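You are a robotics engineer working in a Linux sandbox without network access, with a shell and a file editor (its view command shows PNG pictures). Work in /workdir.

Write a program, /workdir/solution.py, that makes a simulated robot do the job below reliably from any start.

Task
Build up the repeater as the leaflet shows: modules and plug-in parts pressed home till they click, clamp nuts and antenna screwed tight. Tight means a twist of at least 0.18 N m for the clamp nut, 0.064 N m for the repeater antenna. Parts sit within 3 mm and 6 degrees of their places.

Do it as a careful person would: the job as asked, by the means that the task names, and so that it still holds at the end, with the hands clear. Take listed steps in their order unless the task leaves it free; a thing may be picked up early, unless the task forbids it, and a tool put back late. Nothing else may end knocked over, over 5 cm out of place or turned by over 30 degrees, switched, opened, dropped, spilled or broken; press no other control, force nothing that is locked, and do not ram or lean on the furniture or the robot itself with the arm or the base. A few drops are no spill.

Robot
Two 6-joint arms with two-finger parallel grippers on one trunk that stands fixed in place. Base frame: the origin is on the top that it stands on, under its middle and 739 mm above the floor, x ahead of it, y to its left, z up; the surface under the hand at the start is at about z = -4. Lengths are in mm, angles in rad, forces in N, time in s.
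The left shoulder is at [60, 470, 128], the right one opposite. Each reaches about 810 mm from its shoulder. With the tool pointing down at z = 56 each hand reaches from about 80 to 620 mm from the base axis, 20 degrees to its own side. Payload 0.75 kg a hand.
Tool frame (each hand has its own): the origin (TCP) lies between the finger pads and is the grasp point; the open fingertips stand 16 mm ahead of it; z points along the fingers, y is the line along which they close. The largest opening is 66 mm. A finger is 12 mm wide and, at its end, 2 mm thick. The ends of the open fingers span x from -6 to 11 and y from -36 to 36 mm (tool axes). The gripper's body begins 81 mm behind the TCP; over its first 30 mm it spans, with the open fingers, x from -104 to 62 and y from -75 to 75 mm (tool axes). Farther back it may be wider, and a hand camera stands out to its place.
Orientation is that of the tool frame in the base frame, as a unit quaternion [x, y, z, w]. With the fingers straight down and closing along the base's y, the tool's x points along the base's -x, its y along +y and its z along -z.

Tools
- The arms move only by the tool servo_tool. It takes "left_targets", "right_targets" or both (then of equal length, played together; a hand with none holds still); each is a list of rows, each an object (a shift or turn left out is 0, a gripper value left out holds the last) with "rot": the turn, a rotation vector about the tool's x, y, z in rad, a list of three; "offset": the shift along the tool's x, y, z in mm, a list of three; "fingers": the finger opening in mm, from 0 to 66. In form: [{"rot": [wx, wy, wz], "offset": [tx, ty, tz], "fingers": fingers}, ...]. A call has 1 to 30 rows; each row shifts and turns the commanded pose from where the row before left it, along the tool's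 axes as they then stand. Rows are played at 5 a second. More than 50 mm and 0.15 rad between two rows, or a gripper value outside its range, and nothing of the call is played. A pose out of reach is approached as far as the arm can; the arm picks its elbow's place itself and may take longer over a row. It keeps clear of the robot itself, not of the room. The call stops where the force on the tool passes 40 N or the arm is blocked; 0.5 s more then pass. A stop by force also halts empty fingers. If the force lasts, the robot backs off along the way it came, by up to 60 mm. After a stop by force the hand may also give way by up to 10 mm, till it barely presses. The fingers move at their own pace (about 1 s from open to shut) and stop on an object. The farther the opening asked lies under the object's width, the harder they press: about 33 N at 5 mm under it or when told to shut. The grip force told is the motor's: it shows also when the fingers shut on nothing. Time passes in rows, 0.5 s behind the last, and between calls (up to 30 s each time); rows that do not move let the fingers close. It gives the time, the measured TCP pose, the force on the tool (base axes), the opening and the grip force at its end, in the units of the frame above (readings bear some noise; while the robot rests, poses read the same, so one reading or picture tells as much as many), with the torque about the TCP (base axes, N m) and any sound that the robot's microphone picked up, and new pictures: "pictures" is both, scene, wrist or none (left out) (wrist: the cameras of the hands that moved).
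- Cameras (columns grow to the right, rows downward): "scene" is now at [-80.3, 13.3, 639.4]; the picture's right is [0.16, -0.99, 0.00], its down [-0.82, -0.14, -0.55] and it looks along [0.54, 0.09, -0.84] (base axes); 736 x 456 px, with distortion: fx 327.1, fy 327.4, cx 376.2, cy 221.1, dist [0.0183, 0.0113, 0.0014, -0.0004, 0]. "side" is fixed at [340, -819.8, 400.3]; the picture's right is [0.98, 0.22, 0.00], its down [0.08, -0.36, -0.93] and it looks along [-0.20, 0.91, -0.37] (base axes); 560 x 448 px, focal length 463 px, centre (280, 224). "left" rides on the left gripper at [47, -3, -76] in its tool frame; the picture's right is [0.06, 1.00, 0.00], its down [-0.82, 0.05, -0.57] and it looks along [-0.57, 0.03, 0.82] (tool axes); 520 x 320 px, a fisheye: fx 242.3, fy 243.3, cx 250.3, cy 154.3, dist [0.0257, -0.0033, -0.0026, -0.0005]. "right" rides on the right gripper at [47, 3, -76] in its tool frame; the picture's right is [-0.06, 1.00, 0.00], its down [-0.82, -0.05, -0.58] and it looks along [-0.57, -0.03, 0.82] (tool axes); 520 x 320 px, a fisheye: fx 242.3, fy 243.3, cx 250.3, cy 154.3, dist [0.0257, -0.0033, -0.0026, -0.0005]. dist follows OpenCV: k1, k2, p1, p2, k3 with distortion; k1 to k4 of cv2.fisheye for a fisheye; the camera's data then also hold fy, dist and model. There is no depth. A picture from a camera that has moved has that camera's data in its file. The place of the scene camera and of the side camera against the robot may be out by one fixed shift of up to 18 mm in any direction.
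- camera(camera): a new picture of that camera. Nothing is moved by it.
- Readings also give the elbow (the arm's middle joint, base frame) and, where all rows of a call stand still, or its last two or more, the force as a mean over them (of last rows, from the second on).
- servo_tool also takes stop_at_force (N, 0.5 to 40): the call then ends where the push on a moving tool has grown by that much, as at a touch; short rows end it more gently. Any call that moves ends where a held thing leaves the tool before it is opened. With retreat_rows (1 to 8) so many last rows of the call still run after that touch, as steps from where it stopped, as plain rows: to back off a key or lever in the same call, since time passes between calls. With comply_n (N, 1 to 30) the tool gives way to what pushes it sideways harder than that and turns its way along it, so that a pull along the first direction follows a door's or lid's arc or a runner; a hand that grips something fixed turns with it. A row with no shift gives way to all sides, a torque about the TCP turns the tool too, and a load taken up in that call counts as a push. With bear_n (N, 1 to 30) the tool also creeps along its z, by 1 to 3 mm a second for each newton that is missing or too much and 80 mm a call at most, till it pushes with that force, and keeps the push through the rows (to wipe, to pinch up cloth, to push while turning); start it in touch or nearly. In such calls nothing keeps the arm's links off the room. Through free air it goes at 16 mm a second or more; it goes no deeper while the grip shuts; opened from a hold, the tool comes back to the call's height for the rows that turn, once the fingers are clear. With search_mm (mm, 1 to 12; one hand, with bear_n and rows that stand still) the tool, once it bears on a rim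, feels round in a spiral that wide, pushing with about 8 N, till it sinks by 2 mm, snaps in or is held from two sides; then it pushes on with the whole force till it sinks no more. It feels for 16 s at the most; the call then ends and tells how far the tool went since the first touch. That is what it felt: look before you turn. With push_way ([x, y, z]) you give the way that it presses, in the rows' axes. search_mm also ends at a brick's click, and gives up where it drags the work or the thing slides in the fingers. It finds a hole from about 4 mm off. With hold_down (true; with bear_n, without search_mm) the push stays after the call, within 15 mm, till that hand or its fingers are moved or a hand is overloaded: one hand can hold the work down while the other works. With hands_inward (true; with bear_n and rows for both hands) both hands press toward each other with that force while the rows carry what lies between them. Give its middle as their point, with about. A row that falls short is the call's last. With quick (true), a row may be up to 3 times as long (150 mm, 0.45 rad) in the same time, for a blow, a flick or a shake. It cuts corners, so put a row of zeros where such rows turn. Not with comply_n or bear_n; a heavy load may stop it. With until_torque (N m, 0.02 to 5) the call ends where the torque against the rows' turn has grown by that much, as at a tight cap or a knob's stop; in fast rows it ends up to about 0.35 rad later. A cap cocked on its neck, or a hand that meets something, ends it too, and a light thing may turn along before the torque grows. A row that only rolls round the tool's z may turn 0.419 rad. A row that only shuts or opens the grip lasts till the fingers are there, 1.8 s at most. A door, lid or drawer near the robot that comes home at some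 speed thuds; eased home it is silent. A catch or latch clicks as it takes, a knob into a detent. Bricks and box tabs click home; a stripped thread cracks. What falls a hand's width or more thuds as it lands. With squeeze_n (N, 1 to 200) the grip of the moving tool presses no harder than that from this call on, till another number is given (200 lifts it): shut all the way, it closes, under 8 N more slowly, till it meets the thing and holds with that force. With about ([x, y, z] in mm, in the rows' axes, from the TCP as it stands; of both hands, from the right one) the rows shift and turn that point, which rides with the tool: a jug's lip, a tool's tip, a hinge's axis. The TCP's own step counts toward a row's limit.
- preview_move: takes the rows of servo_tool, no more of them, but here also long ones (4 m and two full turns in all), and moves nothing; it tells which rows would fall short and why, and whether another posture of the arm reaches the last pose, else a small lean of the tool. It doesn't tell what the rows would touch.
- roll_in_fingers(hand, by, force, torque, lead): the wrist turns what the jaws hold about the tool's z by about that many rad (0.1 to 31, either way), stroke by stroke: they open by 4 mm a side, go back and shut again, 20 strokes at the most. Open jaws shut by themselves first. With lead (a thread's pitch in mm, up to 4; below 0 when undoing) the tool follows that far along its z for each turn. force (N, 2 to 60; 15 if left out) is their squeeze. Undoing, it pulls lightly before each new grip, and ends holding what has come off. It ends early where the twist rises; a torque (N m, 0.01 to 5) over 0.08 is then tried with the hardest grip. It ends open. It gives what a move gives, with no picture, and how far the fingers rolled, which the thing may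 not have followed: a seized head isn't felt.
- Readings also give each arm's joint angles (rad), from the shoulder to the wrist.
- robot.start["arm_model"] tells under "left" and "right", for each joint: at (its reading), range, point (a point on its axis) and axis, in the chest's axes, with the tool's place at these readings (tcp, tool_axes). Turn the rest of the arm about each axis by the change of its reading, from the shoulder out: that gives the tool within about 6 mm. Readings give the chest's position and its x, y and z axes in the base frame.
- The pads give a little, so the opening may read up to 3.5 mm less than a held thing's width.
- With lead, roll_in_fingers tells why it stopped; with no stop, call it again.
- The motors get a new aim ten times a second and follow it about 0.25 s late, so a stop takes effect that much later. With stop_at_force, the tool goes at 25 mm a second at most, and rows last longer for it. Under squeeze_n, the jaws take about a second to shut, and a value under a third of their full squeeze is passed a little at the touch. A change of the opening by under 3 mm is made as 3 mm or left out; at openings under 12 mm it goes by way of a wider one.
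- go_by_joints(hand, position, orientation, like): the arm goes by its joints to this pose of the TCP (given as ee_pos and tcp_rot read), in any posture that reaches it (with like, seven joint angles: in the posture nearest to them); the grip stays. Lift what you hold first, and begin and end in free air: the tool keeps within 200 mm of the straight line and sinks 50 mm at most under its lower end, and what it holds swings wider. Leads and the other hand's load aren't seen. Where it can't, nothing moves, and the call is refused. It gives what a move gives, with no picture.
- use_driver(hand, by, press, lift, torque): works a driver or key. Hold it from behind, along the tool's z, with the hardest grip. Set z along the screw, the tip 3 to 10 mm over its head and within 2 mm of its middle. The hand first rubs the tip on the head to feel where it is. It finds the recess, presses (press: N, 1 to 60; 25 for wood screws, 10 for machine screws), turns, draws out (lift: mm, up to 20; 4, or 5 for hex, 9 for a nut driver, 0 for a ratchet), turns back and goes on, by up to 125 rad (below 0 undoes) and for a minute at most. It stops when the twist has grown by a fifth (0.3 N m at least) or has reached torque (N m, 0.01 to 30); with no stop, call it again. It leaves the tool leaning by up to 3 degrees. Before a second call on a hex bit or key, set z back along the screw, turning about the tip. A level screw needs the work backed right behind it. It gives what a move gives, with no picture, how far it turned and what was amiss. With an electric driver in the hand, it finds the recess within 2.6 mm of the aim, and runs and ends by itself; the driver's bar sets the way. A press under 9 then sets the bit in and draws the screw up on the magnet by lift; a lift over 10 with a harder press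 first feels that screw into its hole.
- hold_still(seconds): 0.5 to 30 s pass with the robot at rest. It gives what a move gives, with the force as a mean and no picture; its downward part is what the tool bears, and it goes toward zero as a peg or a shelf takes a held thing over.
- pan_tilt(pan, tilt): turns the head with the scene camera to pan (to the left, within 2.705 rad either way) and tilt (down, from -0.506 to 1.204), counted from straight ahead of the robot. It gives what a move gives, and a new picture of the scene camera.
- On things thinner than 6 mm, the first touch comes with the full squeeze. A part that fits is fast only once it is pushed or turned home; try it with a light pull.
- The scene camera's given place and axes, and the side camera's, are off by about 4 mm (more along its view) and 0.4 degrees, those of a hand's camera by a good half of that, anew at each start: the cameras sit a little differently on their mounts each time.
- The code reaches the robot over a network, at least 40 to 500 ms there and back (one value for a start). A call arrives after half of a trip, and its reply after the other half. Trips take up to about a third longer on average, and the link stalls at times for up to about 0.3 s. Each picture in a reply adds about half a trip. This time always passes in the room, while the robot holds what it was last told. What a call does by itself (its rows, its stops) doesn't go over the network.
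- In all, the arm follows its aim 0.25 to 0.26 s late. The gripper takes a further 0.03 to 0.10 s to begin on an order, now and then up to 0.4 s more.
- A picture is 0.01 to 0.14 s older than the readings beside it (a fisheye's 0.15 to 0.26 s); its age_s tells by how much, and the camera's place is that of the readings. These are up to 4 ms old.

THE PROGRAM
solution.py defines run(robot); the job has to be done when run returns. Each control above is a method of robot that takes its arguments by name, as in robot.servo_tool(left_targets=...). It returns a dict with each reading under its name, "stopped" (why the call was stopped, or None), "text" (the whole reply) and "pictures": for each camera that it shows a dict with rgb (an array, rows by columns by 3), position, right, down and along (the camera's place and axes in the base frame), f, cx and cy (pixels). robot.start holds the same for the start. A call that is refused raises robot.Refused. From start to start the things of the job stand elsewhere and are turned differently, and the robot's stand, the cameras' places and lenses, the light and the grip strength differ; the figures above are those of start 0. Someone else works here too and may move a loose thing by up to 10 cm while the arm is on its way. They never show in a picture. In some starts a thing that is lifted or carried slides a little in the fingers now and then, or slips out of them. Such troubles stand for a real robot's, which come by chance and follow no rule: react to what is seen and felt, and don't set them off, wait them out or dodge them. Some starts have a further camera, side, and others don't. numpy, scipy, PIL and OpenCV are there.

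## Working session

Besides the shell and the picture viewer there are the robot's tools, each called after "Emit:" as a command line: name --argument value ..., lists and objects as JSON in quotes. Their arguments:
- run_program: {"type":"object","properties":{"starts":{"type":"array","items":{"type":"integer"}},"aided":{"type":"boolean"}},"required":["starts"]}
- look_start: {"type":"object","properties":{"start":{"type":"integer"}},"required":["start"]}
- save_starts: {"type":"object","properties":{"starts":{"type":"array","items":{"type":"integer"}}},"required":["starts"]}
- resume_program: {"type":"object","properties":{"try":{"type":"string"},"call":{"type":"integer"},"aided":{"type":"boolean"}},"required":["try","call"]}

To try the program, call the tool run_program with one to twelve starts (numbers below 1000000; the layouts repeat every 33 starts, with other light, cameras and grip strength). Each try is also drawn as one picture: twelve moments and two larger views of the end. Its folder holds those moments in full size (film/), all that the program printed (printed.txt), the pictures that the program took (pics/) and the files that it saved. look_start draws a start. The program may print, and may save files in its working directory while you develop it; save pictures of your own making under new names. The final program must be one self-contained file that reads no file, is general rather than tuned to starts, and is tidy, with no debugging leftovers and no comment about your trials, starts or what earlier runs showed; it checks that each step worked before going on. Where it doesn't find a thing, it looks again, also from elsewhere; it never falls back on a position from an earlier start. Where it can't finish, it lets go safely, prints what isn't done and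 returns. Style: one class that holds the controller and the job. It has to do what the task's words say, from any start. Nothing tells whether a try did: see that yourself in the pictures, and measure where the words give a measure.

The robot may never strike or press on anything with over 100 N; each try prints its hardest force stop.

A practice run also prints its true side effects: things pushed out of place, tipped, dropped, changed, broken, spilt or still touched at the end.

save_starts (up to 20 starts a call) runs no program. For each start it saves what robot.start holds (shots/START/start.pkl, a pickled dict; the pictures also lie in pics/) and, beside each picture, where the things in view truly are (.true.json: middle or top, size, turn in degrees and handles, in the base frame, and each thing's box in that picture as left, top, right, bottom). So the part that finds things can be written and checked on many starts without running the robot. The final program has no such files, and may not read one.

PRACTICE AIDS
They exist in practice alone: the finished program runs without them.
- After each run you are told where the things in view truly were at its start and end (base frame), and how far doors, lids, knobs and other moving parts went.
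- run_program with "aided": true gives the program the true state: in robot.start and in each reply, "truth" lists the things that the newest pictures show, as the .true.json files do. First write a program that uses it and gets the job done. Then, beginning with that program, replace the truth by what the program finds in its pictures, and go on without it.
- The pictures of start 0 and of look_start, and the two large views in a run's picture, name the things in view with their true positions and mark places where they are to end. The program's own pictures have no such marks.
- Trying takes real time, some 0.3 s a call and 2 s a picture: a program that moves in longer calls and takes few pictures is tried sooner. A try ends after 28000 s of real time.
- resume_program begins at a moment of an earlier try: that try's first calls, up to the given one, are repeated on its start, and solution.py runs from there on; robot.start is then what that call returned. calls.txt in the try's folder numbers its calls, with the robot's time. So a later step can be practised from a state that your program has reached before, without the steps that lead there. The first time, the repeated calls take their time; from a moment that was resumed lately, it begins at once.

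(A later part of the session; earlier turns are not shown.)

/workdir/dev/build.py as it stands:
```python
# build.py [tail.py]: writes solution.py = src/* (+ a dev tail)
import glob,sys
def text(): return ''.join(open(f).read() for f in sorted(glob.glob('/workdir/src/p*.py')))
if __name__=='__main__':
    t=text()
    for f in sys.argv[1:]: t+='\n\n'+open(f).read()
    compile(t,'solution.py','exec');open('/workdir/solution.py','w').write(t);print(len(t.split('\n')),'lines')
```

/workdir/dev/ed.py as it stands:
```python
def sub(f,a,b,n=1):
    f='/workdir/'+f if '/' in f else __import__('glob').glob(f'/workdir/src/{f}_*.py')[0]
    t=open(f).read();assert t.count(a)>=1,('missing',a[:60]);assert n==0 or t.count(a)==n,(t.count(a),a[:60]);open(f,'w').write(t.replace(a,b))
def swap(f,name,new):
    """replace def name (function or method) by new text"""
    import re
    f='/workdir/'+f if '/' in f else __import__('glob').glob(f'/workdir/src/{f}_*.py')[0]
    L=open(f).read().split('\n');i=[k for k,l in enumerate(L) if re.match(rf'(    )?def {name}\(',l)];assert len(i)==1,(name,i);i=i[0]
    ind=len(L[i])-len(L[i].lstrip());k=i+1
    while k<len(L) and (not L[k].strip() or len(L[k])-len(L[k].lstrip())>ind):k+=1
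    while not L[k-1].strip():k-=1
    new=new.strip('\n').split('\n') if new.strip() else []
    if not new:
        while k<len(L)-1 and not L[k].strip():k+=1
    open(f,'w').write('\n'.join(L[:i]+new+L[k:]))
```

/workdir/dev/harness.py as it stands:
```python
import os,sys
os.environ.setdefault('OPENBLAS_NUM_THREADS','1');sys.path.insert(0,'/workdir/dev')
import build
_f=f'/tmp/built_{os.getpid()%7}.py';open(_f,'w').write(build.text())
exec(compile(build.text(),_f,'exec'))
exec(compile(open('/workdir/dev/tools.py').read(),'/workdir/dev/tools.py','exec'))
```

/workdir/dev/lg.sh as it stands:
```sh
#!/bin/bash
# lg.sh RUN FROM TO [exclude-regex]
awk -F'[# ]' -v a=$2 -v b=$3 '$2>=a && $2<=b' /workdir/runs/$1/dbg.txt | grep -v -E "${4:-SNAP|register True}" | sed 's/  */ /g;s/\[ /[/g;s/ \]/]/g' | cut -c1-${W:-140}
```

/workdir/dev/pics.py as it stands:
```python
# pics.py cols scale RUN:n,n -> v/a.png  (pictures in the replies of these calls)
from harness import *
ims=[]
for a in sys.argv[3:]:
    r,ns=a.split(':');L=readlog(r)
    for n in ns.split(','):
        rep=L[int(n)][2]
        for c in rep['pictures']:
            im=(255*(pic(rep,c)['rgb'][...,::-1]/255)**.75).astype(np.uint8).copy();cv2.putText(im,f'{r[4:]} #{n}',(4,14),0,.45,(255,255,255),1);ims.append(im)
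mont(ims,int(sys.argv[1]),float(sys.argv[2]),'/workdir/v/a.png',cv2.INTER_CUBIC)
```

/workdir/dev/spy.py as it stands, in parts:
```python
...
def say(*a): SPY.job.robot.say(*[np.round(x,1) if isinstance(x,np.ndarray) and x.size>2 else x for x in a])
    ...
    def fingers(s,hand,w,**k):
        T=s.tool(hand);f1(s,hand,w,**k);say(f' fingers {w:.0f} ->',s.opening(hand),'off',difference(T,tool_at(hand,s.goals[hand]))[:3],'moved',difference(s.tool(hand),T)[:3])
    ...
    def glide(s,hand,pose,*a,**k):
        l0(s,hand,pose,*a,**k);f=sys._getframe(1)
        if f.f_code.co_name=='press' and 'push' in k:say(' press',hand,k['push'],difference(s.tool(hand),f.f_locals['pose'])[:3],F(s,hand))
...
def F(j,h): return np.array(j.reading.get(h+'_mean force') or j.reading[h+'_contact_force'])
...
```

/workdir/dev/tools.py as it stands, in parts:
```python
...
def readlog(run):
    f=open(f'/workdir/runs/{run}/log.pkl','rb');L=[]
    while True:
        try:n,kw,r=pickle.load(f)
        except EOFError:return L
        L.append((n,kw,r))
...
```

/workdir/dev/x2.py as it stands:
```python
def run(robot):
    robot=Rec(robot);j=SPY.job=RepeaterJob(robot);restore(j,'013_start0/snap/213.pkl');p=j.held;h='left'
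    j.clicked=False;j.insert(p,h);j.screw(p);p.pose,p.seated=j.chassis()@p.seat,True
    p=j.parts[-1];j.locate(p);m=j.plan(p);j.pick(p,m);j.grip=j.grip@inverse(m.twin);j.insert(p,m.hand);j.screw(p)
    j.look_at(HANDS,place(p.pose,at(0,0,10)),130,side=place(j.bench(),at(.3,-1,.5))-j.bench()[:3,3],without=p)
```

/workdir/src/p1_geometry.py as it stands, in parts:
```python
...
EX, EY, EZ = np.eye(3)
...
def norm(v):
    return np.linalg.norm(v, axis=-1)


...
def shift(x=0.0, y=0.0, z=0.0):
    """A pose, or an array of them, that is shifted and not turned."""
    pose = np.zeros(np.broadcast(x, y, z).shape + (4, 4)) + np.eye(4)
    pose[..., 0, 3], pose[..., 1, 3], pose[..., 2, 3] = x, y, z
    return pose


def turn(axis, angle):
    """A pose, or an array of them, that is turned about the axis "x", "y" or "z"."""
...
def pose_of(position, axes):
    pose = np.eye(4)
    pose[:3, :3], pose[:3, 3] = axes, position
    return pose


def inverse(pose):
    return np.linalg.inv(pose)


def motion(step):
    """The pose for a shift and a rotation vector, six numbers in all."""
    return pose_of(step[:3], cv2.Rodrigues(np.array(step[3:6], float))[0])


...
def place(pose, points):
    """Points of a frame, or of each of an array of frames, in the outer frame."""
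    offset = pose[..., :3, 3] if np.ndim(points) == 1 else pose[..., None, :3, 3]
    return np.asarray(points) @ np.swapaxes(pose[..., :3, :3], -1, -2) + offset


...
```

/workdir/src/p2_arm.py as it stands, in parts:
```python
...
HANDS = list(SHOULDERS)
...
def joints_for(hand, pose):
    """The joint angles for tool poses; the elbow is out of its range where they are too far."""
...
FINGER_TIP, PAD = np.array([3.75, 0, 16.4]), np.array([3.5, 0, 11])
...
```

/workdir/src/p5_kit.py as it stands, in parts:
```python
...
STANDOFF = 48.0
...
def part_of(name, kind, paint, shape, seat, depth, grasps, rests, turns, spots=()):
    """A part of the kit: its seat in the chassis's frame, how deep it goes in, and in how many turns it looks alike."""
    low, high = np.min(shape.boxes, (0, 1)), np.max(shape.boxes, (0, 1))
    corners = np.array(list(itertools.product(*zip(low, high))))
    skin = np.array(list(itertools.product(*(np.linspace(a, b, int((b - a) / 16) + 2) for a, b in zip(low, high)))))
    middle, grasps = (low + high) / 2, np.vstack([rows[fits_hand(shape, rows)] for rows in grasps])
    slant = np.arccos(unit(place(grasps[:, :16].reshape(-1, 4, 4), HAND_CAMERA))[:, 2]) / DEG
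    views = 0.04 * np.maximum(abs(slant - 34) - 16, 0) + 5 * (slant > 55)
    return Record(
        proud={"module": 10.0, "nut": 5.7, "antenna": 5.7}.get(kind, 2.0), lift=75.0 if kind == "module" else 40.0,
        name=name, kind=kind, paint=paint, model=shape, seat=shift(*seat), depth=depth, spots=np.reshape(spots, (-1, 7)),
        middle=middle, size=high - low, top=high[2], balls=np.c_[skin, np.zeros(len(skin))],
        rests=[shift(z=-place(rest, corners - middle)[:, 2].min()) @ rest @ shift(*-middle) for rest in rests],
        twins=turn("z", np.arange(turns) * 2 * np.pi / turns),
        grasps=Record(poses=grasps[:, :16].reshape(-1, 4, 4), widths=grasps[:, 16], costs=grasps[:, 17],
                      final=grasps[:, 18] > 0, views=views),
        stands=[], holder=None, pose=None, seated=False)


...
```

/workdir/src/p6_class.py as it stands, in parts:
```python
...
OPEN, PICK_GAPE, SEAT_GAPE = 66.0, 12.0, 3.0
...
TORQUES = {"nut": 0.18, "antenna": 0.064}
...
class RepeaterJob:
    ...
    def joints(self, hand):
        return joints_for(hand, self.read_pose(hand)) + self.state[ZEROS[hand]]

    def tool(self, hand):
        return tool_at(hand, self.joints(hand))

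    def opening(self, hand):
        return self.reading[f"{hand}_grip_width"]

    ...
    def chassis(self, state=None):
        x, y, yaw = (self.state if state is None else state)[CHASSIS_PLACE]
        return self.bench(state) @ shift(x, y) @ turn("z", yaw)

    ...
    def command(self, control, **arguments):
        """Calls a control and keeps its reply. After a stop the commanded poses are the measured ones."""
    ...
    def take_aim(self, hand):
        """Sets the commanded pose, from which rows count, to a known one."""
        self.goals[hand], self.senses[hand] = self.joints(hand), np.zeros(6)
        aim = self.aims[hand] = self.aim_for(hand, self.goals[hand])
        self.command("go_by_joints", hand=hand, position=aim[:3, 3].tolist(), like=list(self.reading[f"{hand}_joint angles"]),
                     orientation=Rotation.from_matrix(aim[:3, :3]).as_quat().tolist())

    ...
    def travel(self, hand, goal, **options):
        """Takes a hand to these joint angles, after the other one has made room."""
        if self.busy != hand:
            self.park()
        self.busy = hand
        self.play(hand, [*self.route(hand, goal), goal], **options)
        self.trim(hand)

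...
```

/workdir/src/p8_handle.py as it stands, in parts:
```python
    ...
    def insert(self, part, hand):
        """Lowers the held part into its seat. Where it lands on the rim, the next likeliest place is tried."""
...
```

Emit:
resume_program --try "013_start0" --call 213

```text
start 0: the program ran to its end; ended at 1143 s after 143 calls; force stops 0; side effects: none; picture: runs/015_start0/film.png
truly, at the start (base frame, mm): clamp bar middle [161.0, 145.0, 13.0], turned -85.0 degrees; power module middle [397.0, 431.0, 12.0], turned -105.0 degrees; receiver module middle [53.0, 224.0, 12.0], turned -87.0 degrees; control module middle [349.0, 658.0, 12.0], turned -66.0 degrees; transmitter module middle [250.0, 441.0, 12.0], turned 163.0 degrees; orange link plug middle [68.0, -215.0, 2.0], turned -21.0 degrees; white link plug middle [44.0, 114.0, 2.0], turned 87.0 degrees; black link plug middle [518.0, -197.0, 2.0], turned -178.0 degrees; purple channel crystal middle [196.0, -341.0, 1.0], turned 0.0 degrees; teal channel crystal middle [156.0, -282.0, 1.0], turned 41.0 degrees; pink channel crystal middle [445.0, -99.0, 1.0], turned 82.0 degrees; brown channel crystal middle [174.0, -83.0, 1.0], turned 15.0 degrees; blade fuse middle [404.0, 89.0, 0.0], turned 170.0 degrees; blade fuse middle [280.0, -305.0, 0.0], turned -114.0 degrees; plan key middle [222.0, -251.0, 27.0], turned -89.0 degrees; squelch knob middle [161.0, -22.0, 5.0], turned -41.0 degrees
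truly, at the end (base frame, mm): clamp bar middle [334.0, 142.0, 73.0], turned -89.0 degrees; power module middle [286.0, 219.0, 37.0], turned -89.0 degrees; receiver module middle [287.0, 166.0, 38.0], turned -89.0 degrees; control module middle [288.0, 114.0, 43.0], turned -89.0 degrees; transmitter module middle [288.0, 62.0, 38.0], turned -89.0 degrees; orange link plug middle [68.0, -215.0, 2.0], turned -21.0 degrees; white link plug middle [44.0, 114.0, 2.0], turned 87.0 degrees; black link plug middle [518.0, -197.0, 2.0], turned -178.0 degrees; purple channel crystal middle [196.0, -341.0, 1.0], turned 0.0 degrees; teal channel crystal middle [156.0, -282.0, 1.0], turned 41.0 degrees; pink channel crystal middle [445.0, -99.0, 1.0], turned 82.0 degrees; brown channel crystal middle [174.0, -83.0, 1.0], turned 15.0 degrees; blade fuse middle [404.0, 89.0, 0.0], turned 170.0 degrees; blade fuse middle [280.0, -305.0, 0.0], turned -114.0 degrees; plan key middle [222.0, -251.0, 27.0], turned -89.0 degrees; squelch knob middle [161.0, -22.0, 5.0], turned -41.0 degrees
```

```bash
cd /workdir && W=230 dev/lg.sh 015_start0 0 200 "SNAP| screw |register True|fingers (37|0|27)"
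```

```text
#1 649 grip 0.75/56 [-0. 0. -0.1 0.1 0. -0.] 
#2 651 grip 0.74/56 [-0. 0.1 -0.1 0.1 0. -0.] 
#5 656 grip 0.75/56 [0.1 0.9 -0. 0.3 -0.1 0.] 
#5 656 miss [0.1 0.5 5.8 0.4 -0.2 -0.1] [-0.4 -0.4 12.9]
#8 661 fingers 29 -> 29.2 off [0.3 -0.3 -0.3] moved [-0.4 0.4 0.]
#9 664 insert 0.86/42 [0.3 -0.2 0.4 0. -0.2 0.]
#10 668 height [0.4 1. 6.5]
#13 678 stroke [3.8 -0.1 19.1] [4.4 -3.3 -1.2] 0.1 24.8 33.0 1.99
#14 679 height [-0.1 0.3 5.5]
#18 697 stroke [5.6 0. 17.6] [4. -4.4 2.8] 0.08 24.0 33.4 1.99
#19 698 height [-0.3 0.6 5.4]
#23 716 stroke [5.1 -0.1 16.2] [2.3 -3.3 4.5] 0.07 24.6 33.5 1.99
#24 718 height [-0.2 0.3 4.6]
#28 735 stroke [4.5 -0.2 13.9] [4.1 -3.7 2.4] 0.11 24.2 33.1 1.99
#29 737 height [-0.1 0.4 3.8]
#33 755 servo_tool: stopped in row 27 (left hand): the torque grew by the amount | stopped in row 27 (left hand): the torque grew by the amount asked; the commanded pose is now the measured one
#33 755 stroke [4.9 -0.3 12.7] [-1.7 1.7 0.8] -0.02 24.4 33.0 1.40
#34 756 height [-0.5 0.7 3.9]
#38 772 stroke [0.7 -0.3 24.2] [5. -1.9 5.4] 0.05 24.2 33.2 1.98
#39 774 height [-0.4 0.7 2.9]
#43 792 stroke [2.3 -0.3 21.4] [2.2 -2.3 4.7] 0.05 24.6 33.1 1.99
#44 793 height [-0.2 0.6 2.1]
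#48 811 stroke [2.3 -0.2 19.8] [0. 0.4 4.1] 0.03 24.4 32.9 1.99
#49 813 height [-0.1 0.4 1.5]
#53 831 stroke [2.7 -0.1 18.] [-0.1 0.5 3.] 0.04 24.6 33.0 1.99
#54 832 height [-0.3 0.3 0.8]
#58 851 stroke [1.9 -0.2 16.] [-0.5 0.8 3.4] 0.06 24.4 32.7 1.99
#59 852 height [-0.1 0.3 0.1]
#63 873 stroke [21.8 -13.2 16.] [-4.7 -9.3 4.4] 0.13 0.0 25.7 2.00
#64 875 height [-1.5 1.7 0.6]
#68 892 servo_tool: stopped in row 17 (left hand): the torque grew by the amount | stopped in row 17 (left hand): the torque grew by the amount asked; the commanded pose is now the measured one
#68 892 stroke [10.5 21. 12.7] [-2. 1.6 -0.4] 0.02 0.0 25.3 0.20
#69 894 height [-0.1 0.5 0.4]
#72 907 stroke [2.4 -0.4 23.5] [4.3 -3.4 2.5] 0.13 24.4 33.2 1.97
#73 909 height [-0.3 0.6 -0.5]
#77 925 servo_tool: stopped in row 11 (left hand): the torque grew by the amount | stopped in row 11 (left hand): the torque grew by the amount asked; the commanded pose is now the measured one
#77 925 stroke [7.5 -0. 21.7] [-2.1 2.5 0.] -0.16 24.0 33.3 -0.68
#78 927 height [-0.1 0.8 -1.1]
#81 934 servo_tool: stopped in row 4 (left hand): the torque grew by the amount | stopped in row 4 (left hand): the torque grew by the amount asked; the commanded pose is now the measured one
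#81 934 stroke [2.6 0.4 24.6] [-2.6 2.3 -0.5] -0.05 24.4 33.2 -1.58
#86 952 inspect antenna right 0.88 True [390. 89. 48.] [0. -0. 1.]
#86 952 PLAN antenna right w12 c0.1 g0.0 -15>-15 seat
#87 958 pick 0.89/36 [-0.4 1.4 -0.5 0. 0.3 0.1]
#91 966 grip 0.65/58 [0. 0.2 0. -0.9 0.3 -0.] 
#93 976 grip 0.75/54 [-0.1 0. -0.1 -0.3 -0.2 0.] 
#94 978 grip 0.77/54 [-0.1 -0.6 0.4 -0.1 -0. -0.] 
#97 984 grip 0.77/53 [0.3 0.6 -0.4 0.8 -0.6 -0.] 
#97 984 miss [0.4 0.8 3.3 1.1 -0.7 0.1] [0.7 4.9 8.7]
#100 989 fingers 17 -> 17.2 off [0.1 -0.1 0.] moved [-0.2 0.1 -0.1]
#101 992 insert 0.77/47 [0.3 1. -0.9 -0.1 -0.3 -0.]
#105 1012 height [0.6 -0.3 5.]
#108 1024 stroke [2.6 0.4 76.2] [4.4 -9. 2.] 0.05 12.0 33.2 1.98
#109 1025 height [-0. 1. 3.6]
#113 1044 stroke [4.8 0.8 77.1] [3.7 -8.5 3.1] 0.02 12.0 33.0 1.99
#114 1046 height [-0.2 1. 3.2]
#118 1069 stroke [4.7 0.6 77.] [2.2 -5. 0.6] 0.05 12.0 32.6 1.99
#119 1071 height [-0.2 1. 2.5]
#123 1091 stroke [5.2 0.8 78.4] [3.7 -10.6 2.8] 0.05 12.0 32.6 1.99
#124 1093 height [-0.2 0.9 1.7]
#128 1112 servo_tool: stopped in row 21 (left hand): the torque grew by the amount | stopped in row 21 (left hand): the torque grew by the amount asked; the commanded pose is now the measured one
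#128 1112 stroke [5. -0.5 77.6] [-2.1 5. 0.7] -0.14 12.0 32.5 0.71
#129 1113 height [-0.7 0.4 1.4]
#132 1122 servo_tool: stopped in row 3 (left hand): the torque grew by the amount | stopped in row 3 (left hand): the torque grew by the amount asked; the commanded pose is now the measured one
#132 1122 stroke [2. 1. 85.5] [-0.4 1.6 1.4] -0.08 11.6 33.5 -1.84
#133 1124 height [0.6 0. 1.8]
#136 1128 servo_tool: stopped in row 3 (left hand): the torque grew by the amount | stopped in row 3 (left hand): the torque grew by the amount asked; the commanded pose is now the measured one
#136 1128 stroke [2.6 0.9 80.7] [-0.5 5.1 -0.4] -0.09 11.8 33.5 -1.90
#137 1129 height [0.4 0. 1.5]
#140 1134 servo_tool: stopped in row 3 (left hand): the torque grew by the amount | stopped in row 3 (left hand): the torque grew by the amount asked; the commanded pose is now the measured one
#140 1134 stroke [1.1 0.8 84.7] [-2.3 4.9 -0.9] -0.1 11.6 32.9 -1.92
```

```bash
cd /workdir && cat > dev/t14.py <<'E'
from harness import *
L=readlog(sys.argv[1]);h=sys.argv[2];a,b=map(int,sys.argv[3:5])
P=lambda r:pose_of(r[h+'_ee_pos'],Rotation.from_quat(r[h+'_tcp_rot']).as_matrix())
C=P(L[a-1][2])
for n in range(a,b+1):
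    name,kw,r=L[n];rows=kw.get(h+'_targets',[])
    for w in rows:C=C@motion(np.r_[w.get('offset',[0,0,0]),w.get('rot',[0,0,0])])
    o=[norm(np.array(w.get('offset',[0,0,0]))) for w in rows]
    print(n,name[:5],len(rows),'%.2f'%np.median(o or [0]),'%.1f'%(r['time_s']-L[n-1][2]['time_s']),'cmd',C[:3,3].round(1),'meas',P(r)[:3,3],np.array(r[h+'_contact_force']),r[h+'_grip_width'],'STOP'*bool(r['stopped']))
    if r['stopped']:C=P(r)
E
python dev/t14.py 015_start0 left 11 39; python dev/t14.py 015_start0 left 126 133
```

```text
11 servo 2 24.63 1.6 cmd [328.2 258.6  96. ] meas [329.6 258.7 103.9] [ 1.  -0.5  3.9] 37.0 
12 servo 2 0.00 1.4 cmd [328.2 258.6  96. ] meas [329.9 258.5 102.2] [ 1.8 -1.3  4.8] 24.8 
13 servo 29 0.54 6.7 cmd [324.  253.1 100.7] meas [324.8 252.3 102.3] [ 4.4 -3.3 -1.2] 24.8 
14 servo 2 0.00 1.4 cmd [324.  253.1 100.7] meas [323.7 253.2 100.8] [ 5.6 -4.3 -1.1] 36.8 
15 servo 19 0.19 4.9 cmd [326.9 255.9 101.5] meas [326.8 256.7 100.9] [ 3.7 -3.1 -1.4] 36.8 
16 servo 18 0.19 4.5 cmd [329.4 258.2 102.1] meas [329.1 259.6 101. ] [ 4.4 -2.5 -1. ] 36.8 
17 servo 2 0.00 1.6 cmd [329.4 258.2 102.1] meas [330.1 259.7 101. ] [ 2.3 -1.1  0. ] 24.2 
18 servo 29 0.54 6.7 cmd [324.  253.1 100.1] meas [323.2 251.6 100.1] [ 4.  -4.4  2.8] 24.0 
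19 servo 2 0.00 1.4 cmd [324.  253.1 100.1] meas [324.3 253.6  99.3] [ 5.9 -4.6  0.9] 37.2 
20 servo 19 0.19 4.8 cmd [326.9 255.9 100.8] meas [326.7 256.6  98.7] [-0.9  0.  -2.7] 37.2 
21 servo 18 0.19 4.7 cmd [329.4 258.2 101.5] meas [329.  259.2  98.8] [ 1.6 -0.4  0.9] 37.2 
22 servo 2 0.00 1.4 cmd [329.4 258.2 101.5] meas [330.  259.2  98.9] [ 1.2 -0.8 -0.4] 24.8 
23 servo 29 0.54 6.7 cmd [324.  253.1  99.5] meas [323.8 251.7  98.1] [ 2.3 -3.3  4.5] 24.6 
24 servo 2 0.00 1.5 cmd [324.  253.1  99.5] meas [323.9 252.7  96.6] [ 4.9 -4.3  0.7] 36.8 
25 servo 19 0.19 4.9 cmd [326.9 255.9 100.2] meas [326.8 257.1  95.6] [ 2.3 -2.  -2.2] 36.8 
26 servo 18 0.19 4.4 cmd [329.4 258.2 100.8] meas [328.8 259.6  95.6] [ 4.2 -2.1 -1.7] 36.8 
27 servo 2 0.00 1.4 cmd [329.4 258.2 100.8] meas [329.9 259.8  95.9] [ 2.2 -1.1 -0.2] 24.4 
28 servo 29 0.54 7.1 cmd [324.  253.1  98.8] meas [324.3 251.9  95.1] [ 4.1 -3.7  2.4] 24.2 
29 servo 2 0.00 1.4 cmd [324.  253.1  98.8] meas [325.2 253.   94.7] [ 5.  -4.9  0.3] 37.2 
30 servo 19 0.19 5.0 cmd [326.9 255.9  99.6] meas [327.5 256.4  94.3] [ 3.3 -5.  -0.2] 37.2 
31 servo 18 0.19 4.5 cmd [329.4 258.2 100.2] meas [330.5 259.2  94.2] [ 0.2  0.6 -2.8] 37.2 
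32 servo 2 0.00 1.7 cmd [329.4 258.2 100.2] meas [330.1 259.3  94.1] [ 0.4 -0.5  1.4] 24.4 
33 servo 29 0.54 7.0 cmd [324.  253.1  98.2] meas [326.2 249.9  94.1] [-1.7  1.7  0.8] 24.4 STOP
34 servo 2 0.00 1.4 cmd [326.2 249.9  94.1] meas [326.2 250.   94.1] [-2.5  2.4 -0.3] 37.6 
35 servo 16 0.35 4.3 cmd [332.1 251.9 109.6] meas [329.7 252.1 102.5] [ 1.  -1.3 -5.2] 37.6 
36 servo 15 0.35 3.8 cmd [333.5 255.8 112.7] meas [332.  255.8 106.1] [ 1.9 -2.  -4.1] 37.6 
37 servo 2 0.00 1.5 cmd [333.5 255.8 112.7] meas [328.6 255.1 105.9] [ 0.1 -1.3  0. ] 24.2 
38 servo 29 0.54 6.6 cmd [325.9 252.3 106.4] meas [327.5 253.6 104.8] [ 5.  -1.9  5.4] 24.2 
39 servo 2 0.00 1.5 cmd [325.9 252.3 106.4] meas [327.4 252.9 103.8] [ 5.2 -4.4  0.9] 37.2 
126 servo 18 0.20 4.4 cmd [239.2  22.2 129.3] meas [239.3  22.7 128.3] [ 2.7 -6.4 -2.4] 26.8 
127 servo 2 0.00 1.7 cmd [239.2  22.2 129.3] meas [238.7  23.4 128.2] [-0.1 -2.  -0.5] 12.0 
128 servo 29 0.55 7.7 cmd [231.6  19.8 125.8] meas [232.7  14.2 127.7] [-2.1  5.   0.7] 12.0 STOP
129 servo 2 0.00 1.5 cmd [232.7  14.2 127.7] meas [231.8  13.8 127.9] [ 1.6 -2.3  0.5] 27.0 
130 servo 25 0.35 6.0 cmd [237.8  21.7 142.9] meas [237.4  20.1 136. ] [  5.3 -13.8  -0.4] 27.0 
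131 servo 2 0.00 1.7 cmd [237.8  21.7 142.9] meas [236.3  21.1 135.9] [ 2.9 -6.8 -0.8] 11.6 
132 servo 29 0.55 1.5 cmd [230.3  18.9 139.1] meas [236.6  20.8 135.8] [-0.4  1.6  1.4] 11.6 STOP
133 servo 2 0.00 1.4 cmd [236.6  20.8 135.8] meas [236.8  20.4 135.1] [ 2.5 -6.5  2.6] 26.4 
```

```bash
cd /workdir
python - <<'E'
import sys;sys.path.insert(0,'dev')
from ed import *
swap('p8','screw','''
    def roll(self, hand, angle, **options):
        """Turns the tool about its own axis."""
        count = int(abs(angle) / 0.41) + 1
        self.aims[hand], self.goals[hand] = self.aims[hand] @ turn("z", angle), self.goals[hand] + (0, 0, 0, 0, 0, angle)
        self.command("servo_tool", **{f"{hand}_targets": [{"rot": [0, 0, angle / count]}] * count}, **options)

    def screw(self, part):
        """Runs a part down its thread, stroke by stroke, and tightens it."""
        hold = shift(z=max(part.top - 24, 3.5) + FINGER_TIP[2]) @ turn("y", np.pi)
        seat, height = self.chassis() @ part.seat, part.proud
        hand = max(HANDS, key=lambda hand: joints_for(hand, seat @ hold)[2])
        seat = seat @ turn("z", joints_for(hand, seat @ hold)[5] + 2.6)
        self.travel(hand, joints_for(hand, seat @ shift(z=STANDOFF) @ hold), fingers=part.size[0] + PICK_GAPE)
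        for _ in range(12):
            self.glide(hand, seat @ shift(z=height) @ hold, 6)
            self.fingers(hand, 0)
            self.roll(hand, 5.3, until_torque=0.6 * TORQUES[part.kind])
            say('stroke', place(inverse(self.tool(hand)), place(seat, height * EZ)), F(self, hand), self.reading[hand + '_wrist_torque'][2], self.opening(hand), self.reading[hand + '_grasp_force'], '%.2f' % self.joints(hand)[5])
            home, height = self.reading["stopped"], max(height - 0.85, 0)
            self.fingers(hand, part.size[0] + PICK_GAPE)
            if home:
                self.take_aim(hand)
            self.roll(hand, -2.6 - self.goals[hand][5])
            if home:
                break
        for _ in range(4):
            self.glide(hand, seat @ shift(z=height) @ hold @ shift(-FINGER_TIP[0]), 2)
            self.fingers(hand, 0)
            log = []
            for k in range(1, 9):
                self.glide(hand, seat @ shift(z=height) @ hold @ turn("z", 0.07 * k) @ shift(-FINGER_TIP[0]), 2, 1)
                log.append(self.reading[hand + '_wrist_torque'][2])
            say('tighten', log, place(inverse(self.tool(hand)), place(seat, height * EZ)), F(self, hand))
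            log = []
            for k in range(5):
                self.command("hold_still", seconds=0.5)
                log.append(self.reading[hand + '_wrist_torque'][2])
            say('still', log)
            self.fingers(hand, part.size[0] + PICK_GAPE)
        self.glide(hand, seat @ shift(z=height) @ hold @ turn("z", 2) @ shift(-1), 2)
        for factor in (1.1, 2):
            self.command("roll_in_fingers", hand=hand, by=1.5, force=15, torque=factor * TORQUES[part.kind], lead=1.0)
            say('rif', place(inverse(self.tool(hand)), place(seat, height * EZ)), F(self, hand), self.opening(hand), '%.2f' % self.joints(hand)[5])
        self.take_aim(hand)
        self.glide(hand, self.tool(hand) @ shift(z=-STANDOFF), 6)
''')
sub('p5','"antenna": 5.7','"antenna": 4.0')
E
python dev/build.py dev/spy.py dev/x2.py; python dev/pics.py 1 2 015_start0:143
```

```text
1742 lines
```

Emit:
resume_program --try "013_start0" --call 213

```text
start 0: the program ran to its end; ended at 1136 s after 233 calls; force stops 0; side effects: none; picture: runs/016_start0/film.png
truly, at the start (base frame, mm): clamp bar middle [161.0, 145.0, 13.0], turned -85.0 degrees; power module middle [397.0, 431.0, 12.0], turned -105.0 degrees; receiver module middle [53.0, 224.0, 12.0], turned -87.0 degrees; control module middle [349.0, 658.0, 12.0], turned -66.0 degrees; transmitter module middle [250.0, 441.0, 12.0], turned 163.0 degrees; orange link plug middle [68.0, -215.0, 2.0], turned -21.0 degrees; white link plug middle [44.0, 114.0, 2.0], turned 87.0 degrees; black link plug middle [518.0, -197.0, 2.0], turned -178.0 degrees; purple channel crystal middle [196.0, -341.0, 1.0], turned 0.0 degrees; teal channel crystal middle [156.0, -282.0, 1.0], turned 41.0 degrees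; pink channel crystal middle [445.0, -99.0, 1.0], turned 82.0 degrees; brown channel crystal middle [174.0, -83.0, 1.0], turned 15.0 degrees; blade fuse middle [404.0, 89.0, 0.0], turned 170.0 degrees; blade fuse middle [280.0, -305.0, 0.0], turned -114.0 degrees; plan key middle [222.0, -251.0, 27.0], turned -89.0 degrees; squelch knob middle [161.0, -22.0, 5.0], turned -41.0 degrees
truly, at the end (base frame, mm): clamp bar middle [333.0, 142.0, 73.0], turned -89.0 degrees; power module middle [286.0, 219.0, 37.0], turned -89.0 degrees; receiver module middle [287.0, 166.0, 38.0], turned -89.0 degrees; control module middle [288.0, 114.0, 43.0], turned -89.0 degrees; transmitter module middle [288.0, 63.0, 38.0], turned -89.0 degrees; orange link plug middle [68.0, -215.0, 2.0], turned -21.0 degrees; white link plug middle [44.0, 114.0, 2.0], turned 87.0 degrees; black link plug middle [518.0, -197.0, 2.0], turned -178.0 degrees; purple channel crystal middle [196.0, -341.0, 1.0], turned 0.0 degrees; teal channel crystal middle [156.0, -282.0, 1.0], turned 41.0 degrees; pink channel crystal middle [445.0, -99.0, 1.0], turned 82.0 degrees; brown channel crystal middle [174.0, -83.0, 1.0], turned 15.0 degrees; blade fuse middle [404.0, 89.0, 0.0], turned 170.0 degrees; blade fuse middle [280.0, -305.0, 0.0], turned -114.0 degrees; plan key middle [222.0, -251.0, 27.0], turned -89.0 degrees; squelch knob middle [161.0, -22.0, 5.0], turned -41.0 degrees
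```

```bash
cd /workdir && W=200 dev/lg.sh 016_start0 9 300 "SNAP| screw |register True|fingers (37|0|27)| grip|servo_tool"
```

```text
#9 664 insert 0.89/42 [0.2 -0.5 -0.1 0.2 -0.3 -0.]
#13 678 stroke [0.3 0.4 17.9] [1. -0.8 0.7] 0.09 24.4 33.0 2.69
#18 689 stroke [1.4 0.3 16.9] [-2.6 2. 0.6] 0.07 24.4 33.0 2.69
#23 700 stroke [0.2 0.5 17.] [0. 0.5 -0.7] 0.09 24.0 32.8 2.69
#28 713 stroke [1.3 0.2 16.8] [-0.8 0.7 -0.5] 0.05 24.2 33.0 2.69
#33 724 stroke [0.7 0.4 17.] [1. -0.6 -0.1] 0.03 24.2 32.8 2.69
#38 736 stroke [1.6 0.1 16.6] [-2.3 1.7 0.] 0.1 24.4 32.9 2.69
#43 748 stroke [1.5 0.2 16.6] [-2.3 1.1 0.9] 0.07 24.2 32.6 2.69
#48 761 stroke [1.4 0.2 16.7] [-0.4 0.8 -0.2] -0.11 24.4 33.0 2.02
#61 780 tighten [0.13, 0.08, 0.13, 0.19, 0.16, 0.25, 0.22, 0.22] [5.5 0.2 19.3] [-2. 0.5 0.6]
#66 787 still [0.1, 0.09, 0.15, 0.09, 0.09]
#77 802 tighten [0.28, 0.25, 0.27, 0.19, 0.22, 0.24, 0.11, 0.08] [5. 0.2 19.6] [-3.5 2.6 0.4]
#82 809 still [-0.08, -0.09, -0.07, -0.08, -0.08]
#93 824 tighten [0.14, 0.25, 0.29, 0.26, 0.3, 0.32, 0.2, 0.2] [5.5 0.2 19.3] [-6.6 4. -0.2]
#98 831 still [0.18, 0.14, 0.06, 0.05, 0.01]
#109 847 tighten [0.07, 0.1, 0.19, 0.23, 0.36, 0.28, 0.31, 0.19] [6.1 0.2 19.5] [-6. 3.5 -1.]
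#114 854 still [0.19, 0.16, 0.13, 0.16, 0.14]
#117 879 roll_in_fingers: the twist at the wrist rose to the torque asked for | fingers rolled: 0.559 / strokes: 2 / stopped: the twist at the wrist rose to the torque asked for
#117 879 rif [-2.3 -0.8 21.2] [0.7 -0. 0.9] 59.8 -0.03
#118 889 roll_in_fingers: None | fingers rolled: 1.501 / strokes: 2
#118 889 rif [-5.7 0.1 21.8] [-2.2 2.4 0.2] 39.2 1.48
#123 906 inspect antenna right 0.90 True [390. 89. 48.] [0. 0. 1.]
#123 906 PLAN antenna right w12 c0.1 g0.0 -15>-15 seat
#124 913 pick 0.87/37 [0.4 1.5 -0.6 0.1 0. 0.1]
#133 934 miss [0.3 0.3 3.1 0.3 -0.7 0.1] [1. 4.2 6.1]
#136 938 fingers 17 -> 17.2 off [0. 0. 0.] moved [-0.1 -0. -0.]
#137 941 insert 0.78/46 [0.5 0.2 -0.1 0.3 -0.4 -0.]
#144 970 stroke [1.3 0.1 75.] [0. -0.1 5.] 0.0 12.2 33.1 2.69
#149 982 stroke [1.3 0.3 73.4] [0.5 -2.5 8.] 0.03 12.4 33.3 2.69
#154 994 stroke [1.3 0.4 71.9] [0.1 -1.2 3.4] 0.01 12.4 33.1 2.69
#159 1005 stroke [0.9 -0.1 72.] [-0.7 1.7 0.5] -0.11 12.4 33.2 0.22
#172 1023 tighten [0.08, 0.13, 0.11, 0.14, 0.15, 0.22, 0.22, 0.18] [5.5 -0.6 75.9] [-3.3 6.2 0.3]
#177 1030 still [0.15, 0.21, 0.15, 0.07, 0.1]
#188 1045 tighten [0.21, 0.12, 0.07, 0.07, 0.17, 0.21, 0.24, 0.16] [5.1 -0.7 76.] [-3.1 7.2 0.5]
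#193 1052 still [0.16, 0.12, 0.14, 0.08, 0.05]
#204 1067 tighten [0.16, 0.1, 0.06, 0.05, 0.14, 0.23, 0.23, 0.14] [5.2 -0.7 76.] [-3.9 8.4 -0.4]
#209 1074 still [0.14, 0.12, 0.11, 0.11, 0.09]
#220 1089 tighten [0.17, 0.15, 0.07, 0.08, 0.15, 0.22, 0.23, 0.19] [4.1 -0.8 76.1] [-7.1 13.4 0.]
#225 1096 still [0.14, 0.12, 0.09, 0.09, 0.06]
#228 1114 roll_in_fingers: the twist at the wrist rose to the torque asked for | fingers rolled: 0.087 / strokes: 2 / stopped: the twist at the wrist rose to the torque asked for
#228 1114 rif [2.1 -0.6 76.9] [-2. 5. -2.3] 20.6 -0.03
#229 1122 roll_in_fingers: None | fingers rolled: 1.501 / strokes: 2
#229 1122 rif [4. -0.3 76.5] [1. -3.9 1.4] 21.6 1.47
```

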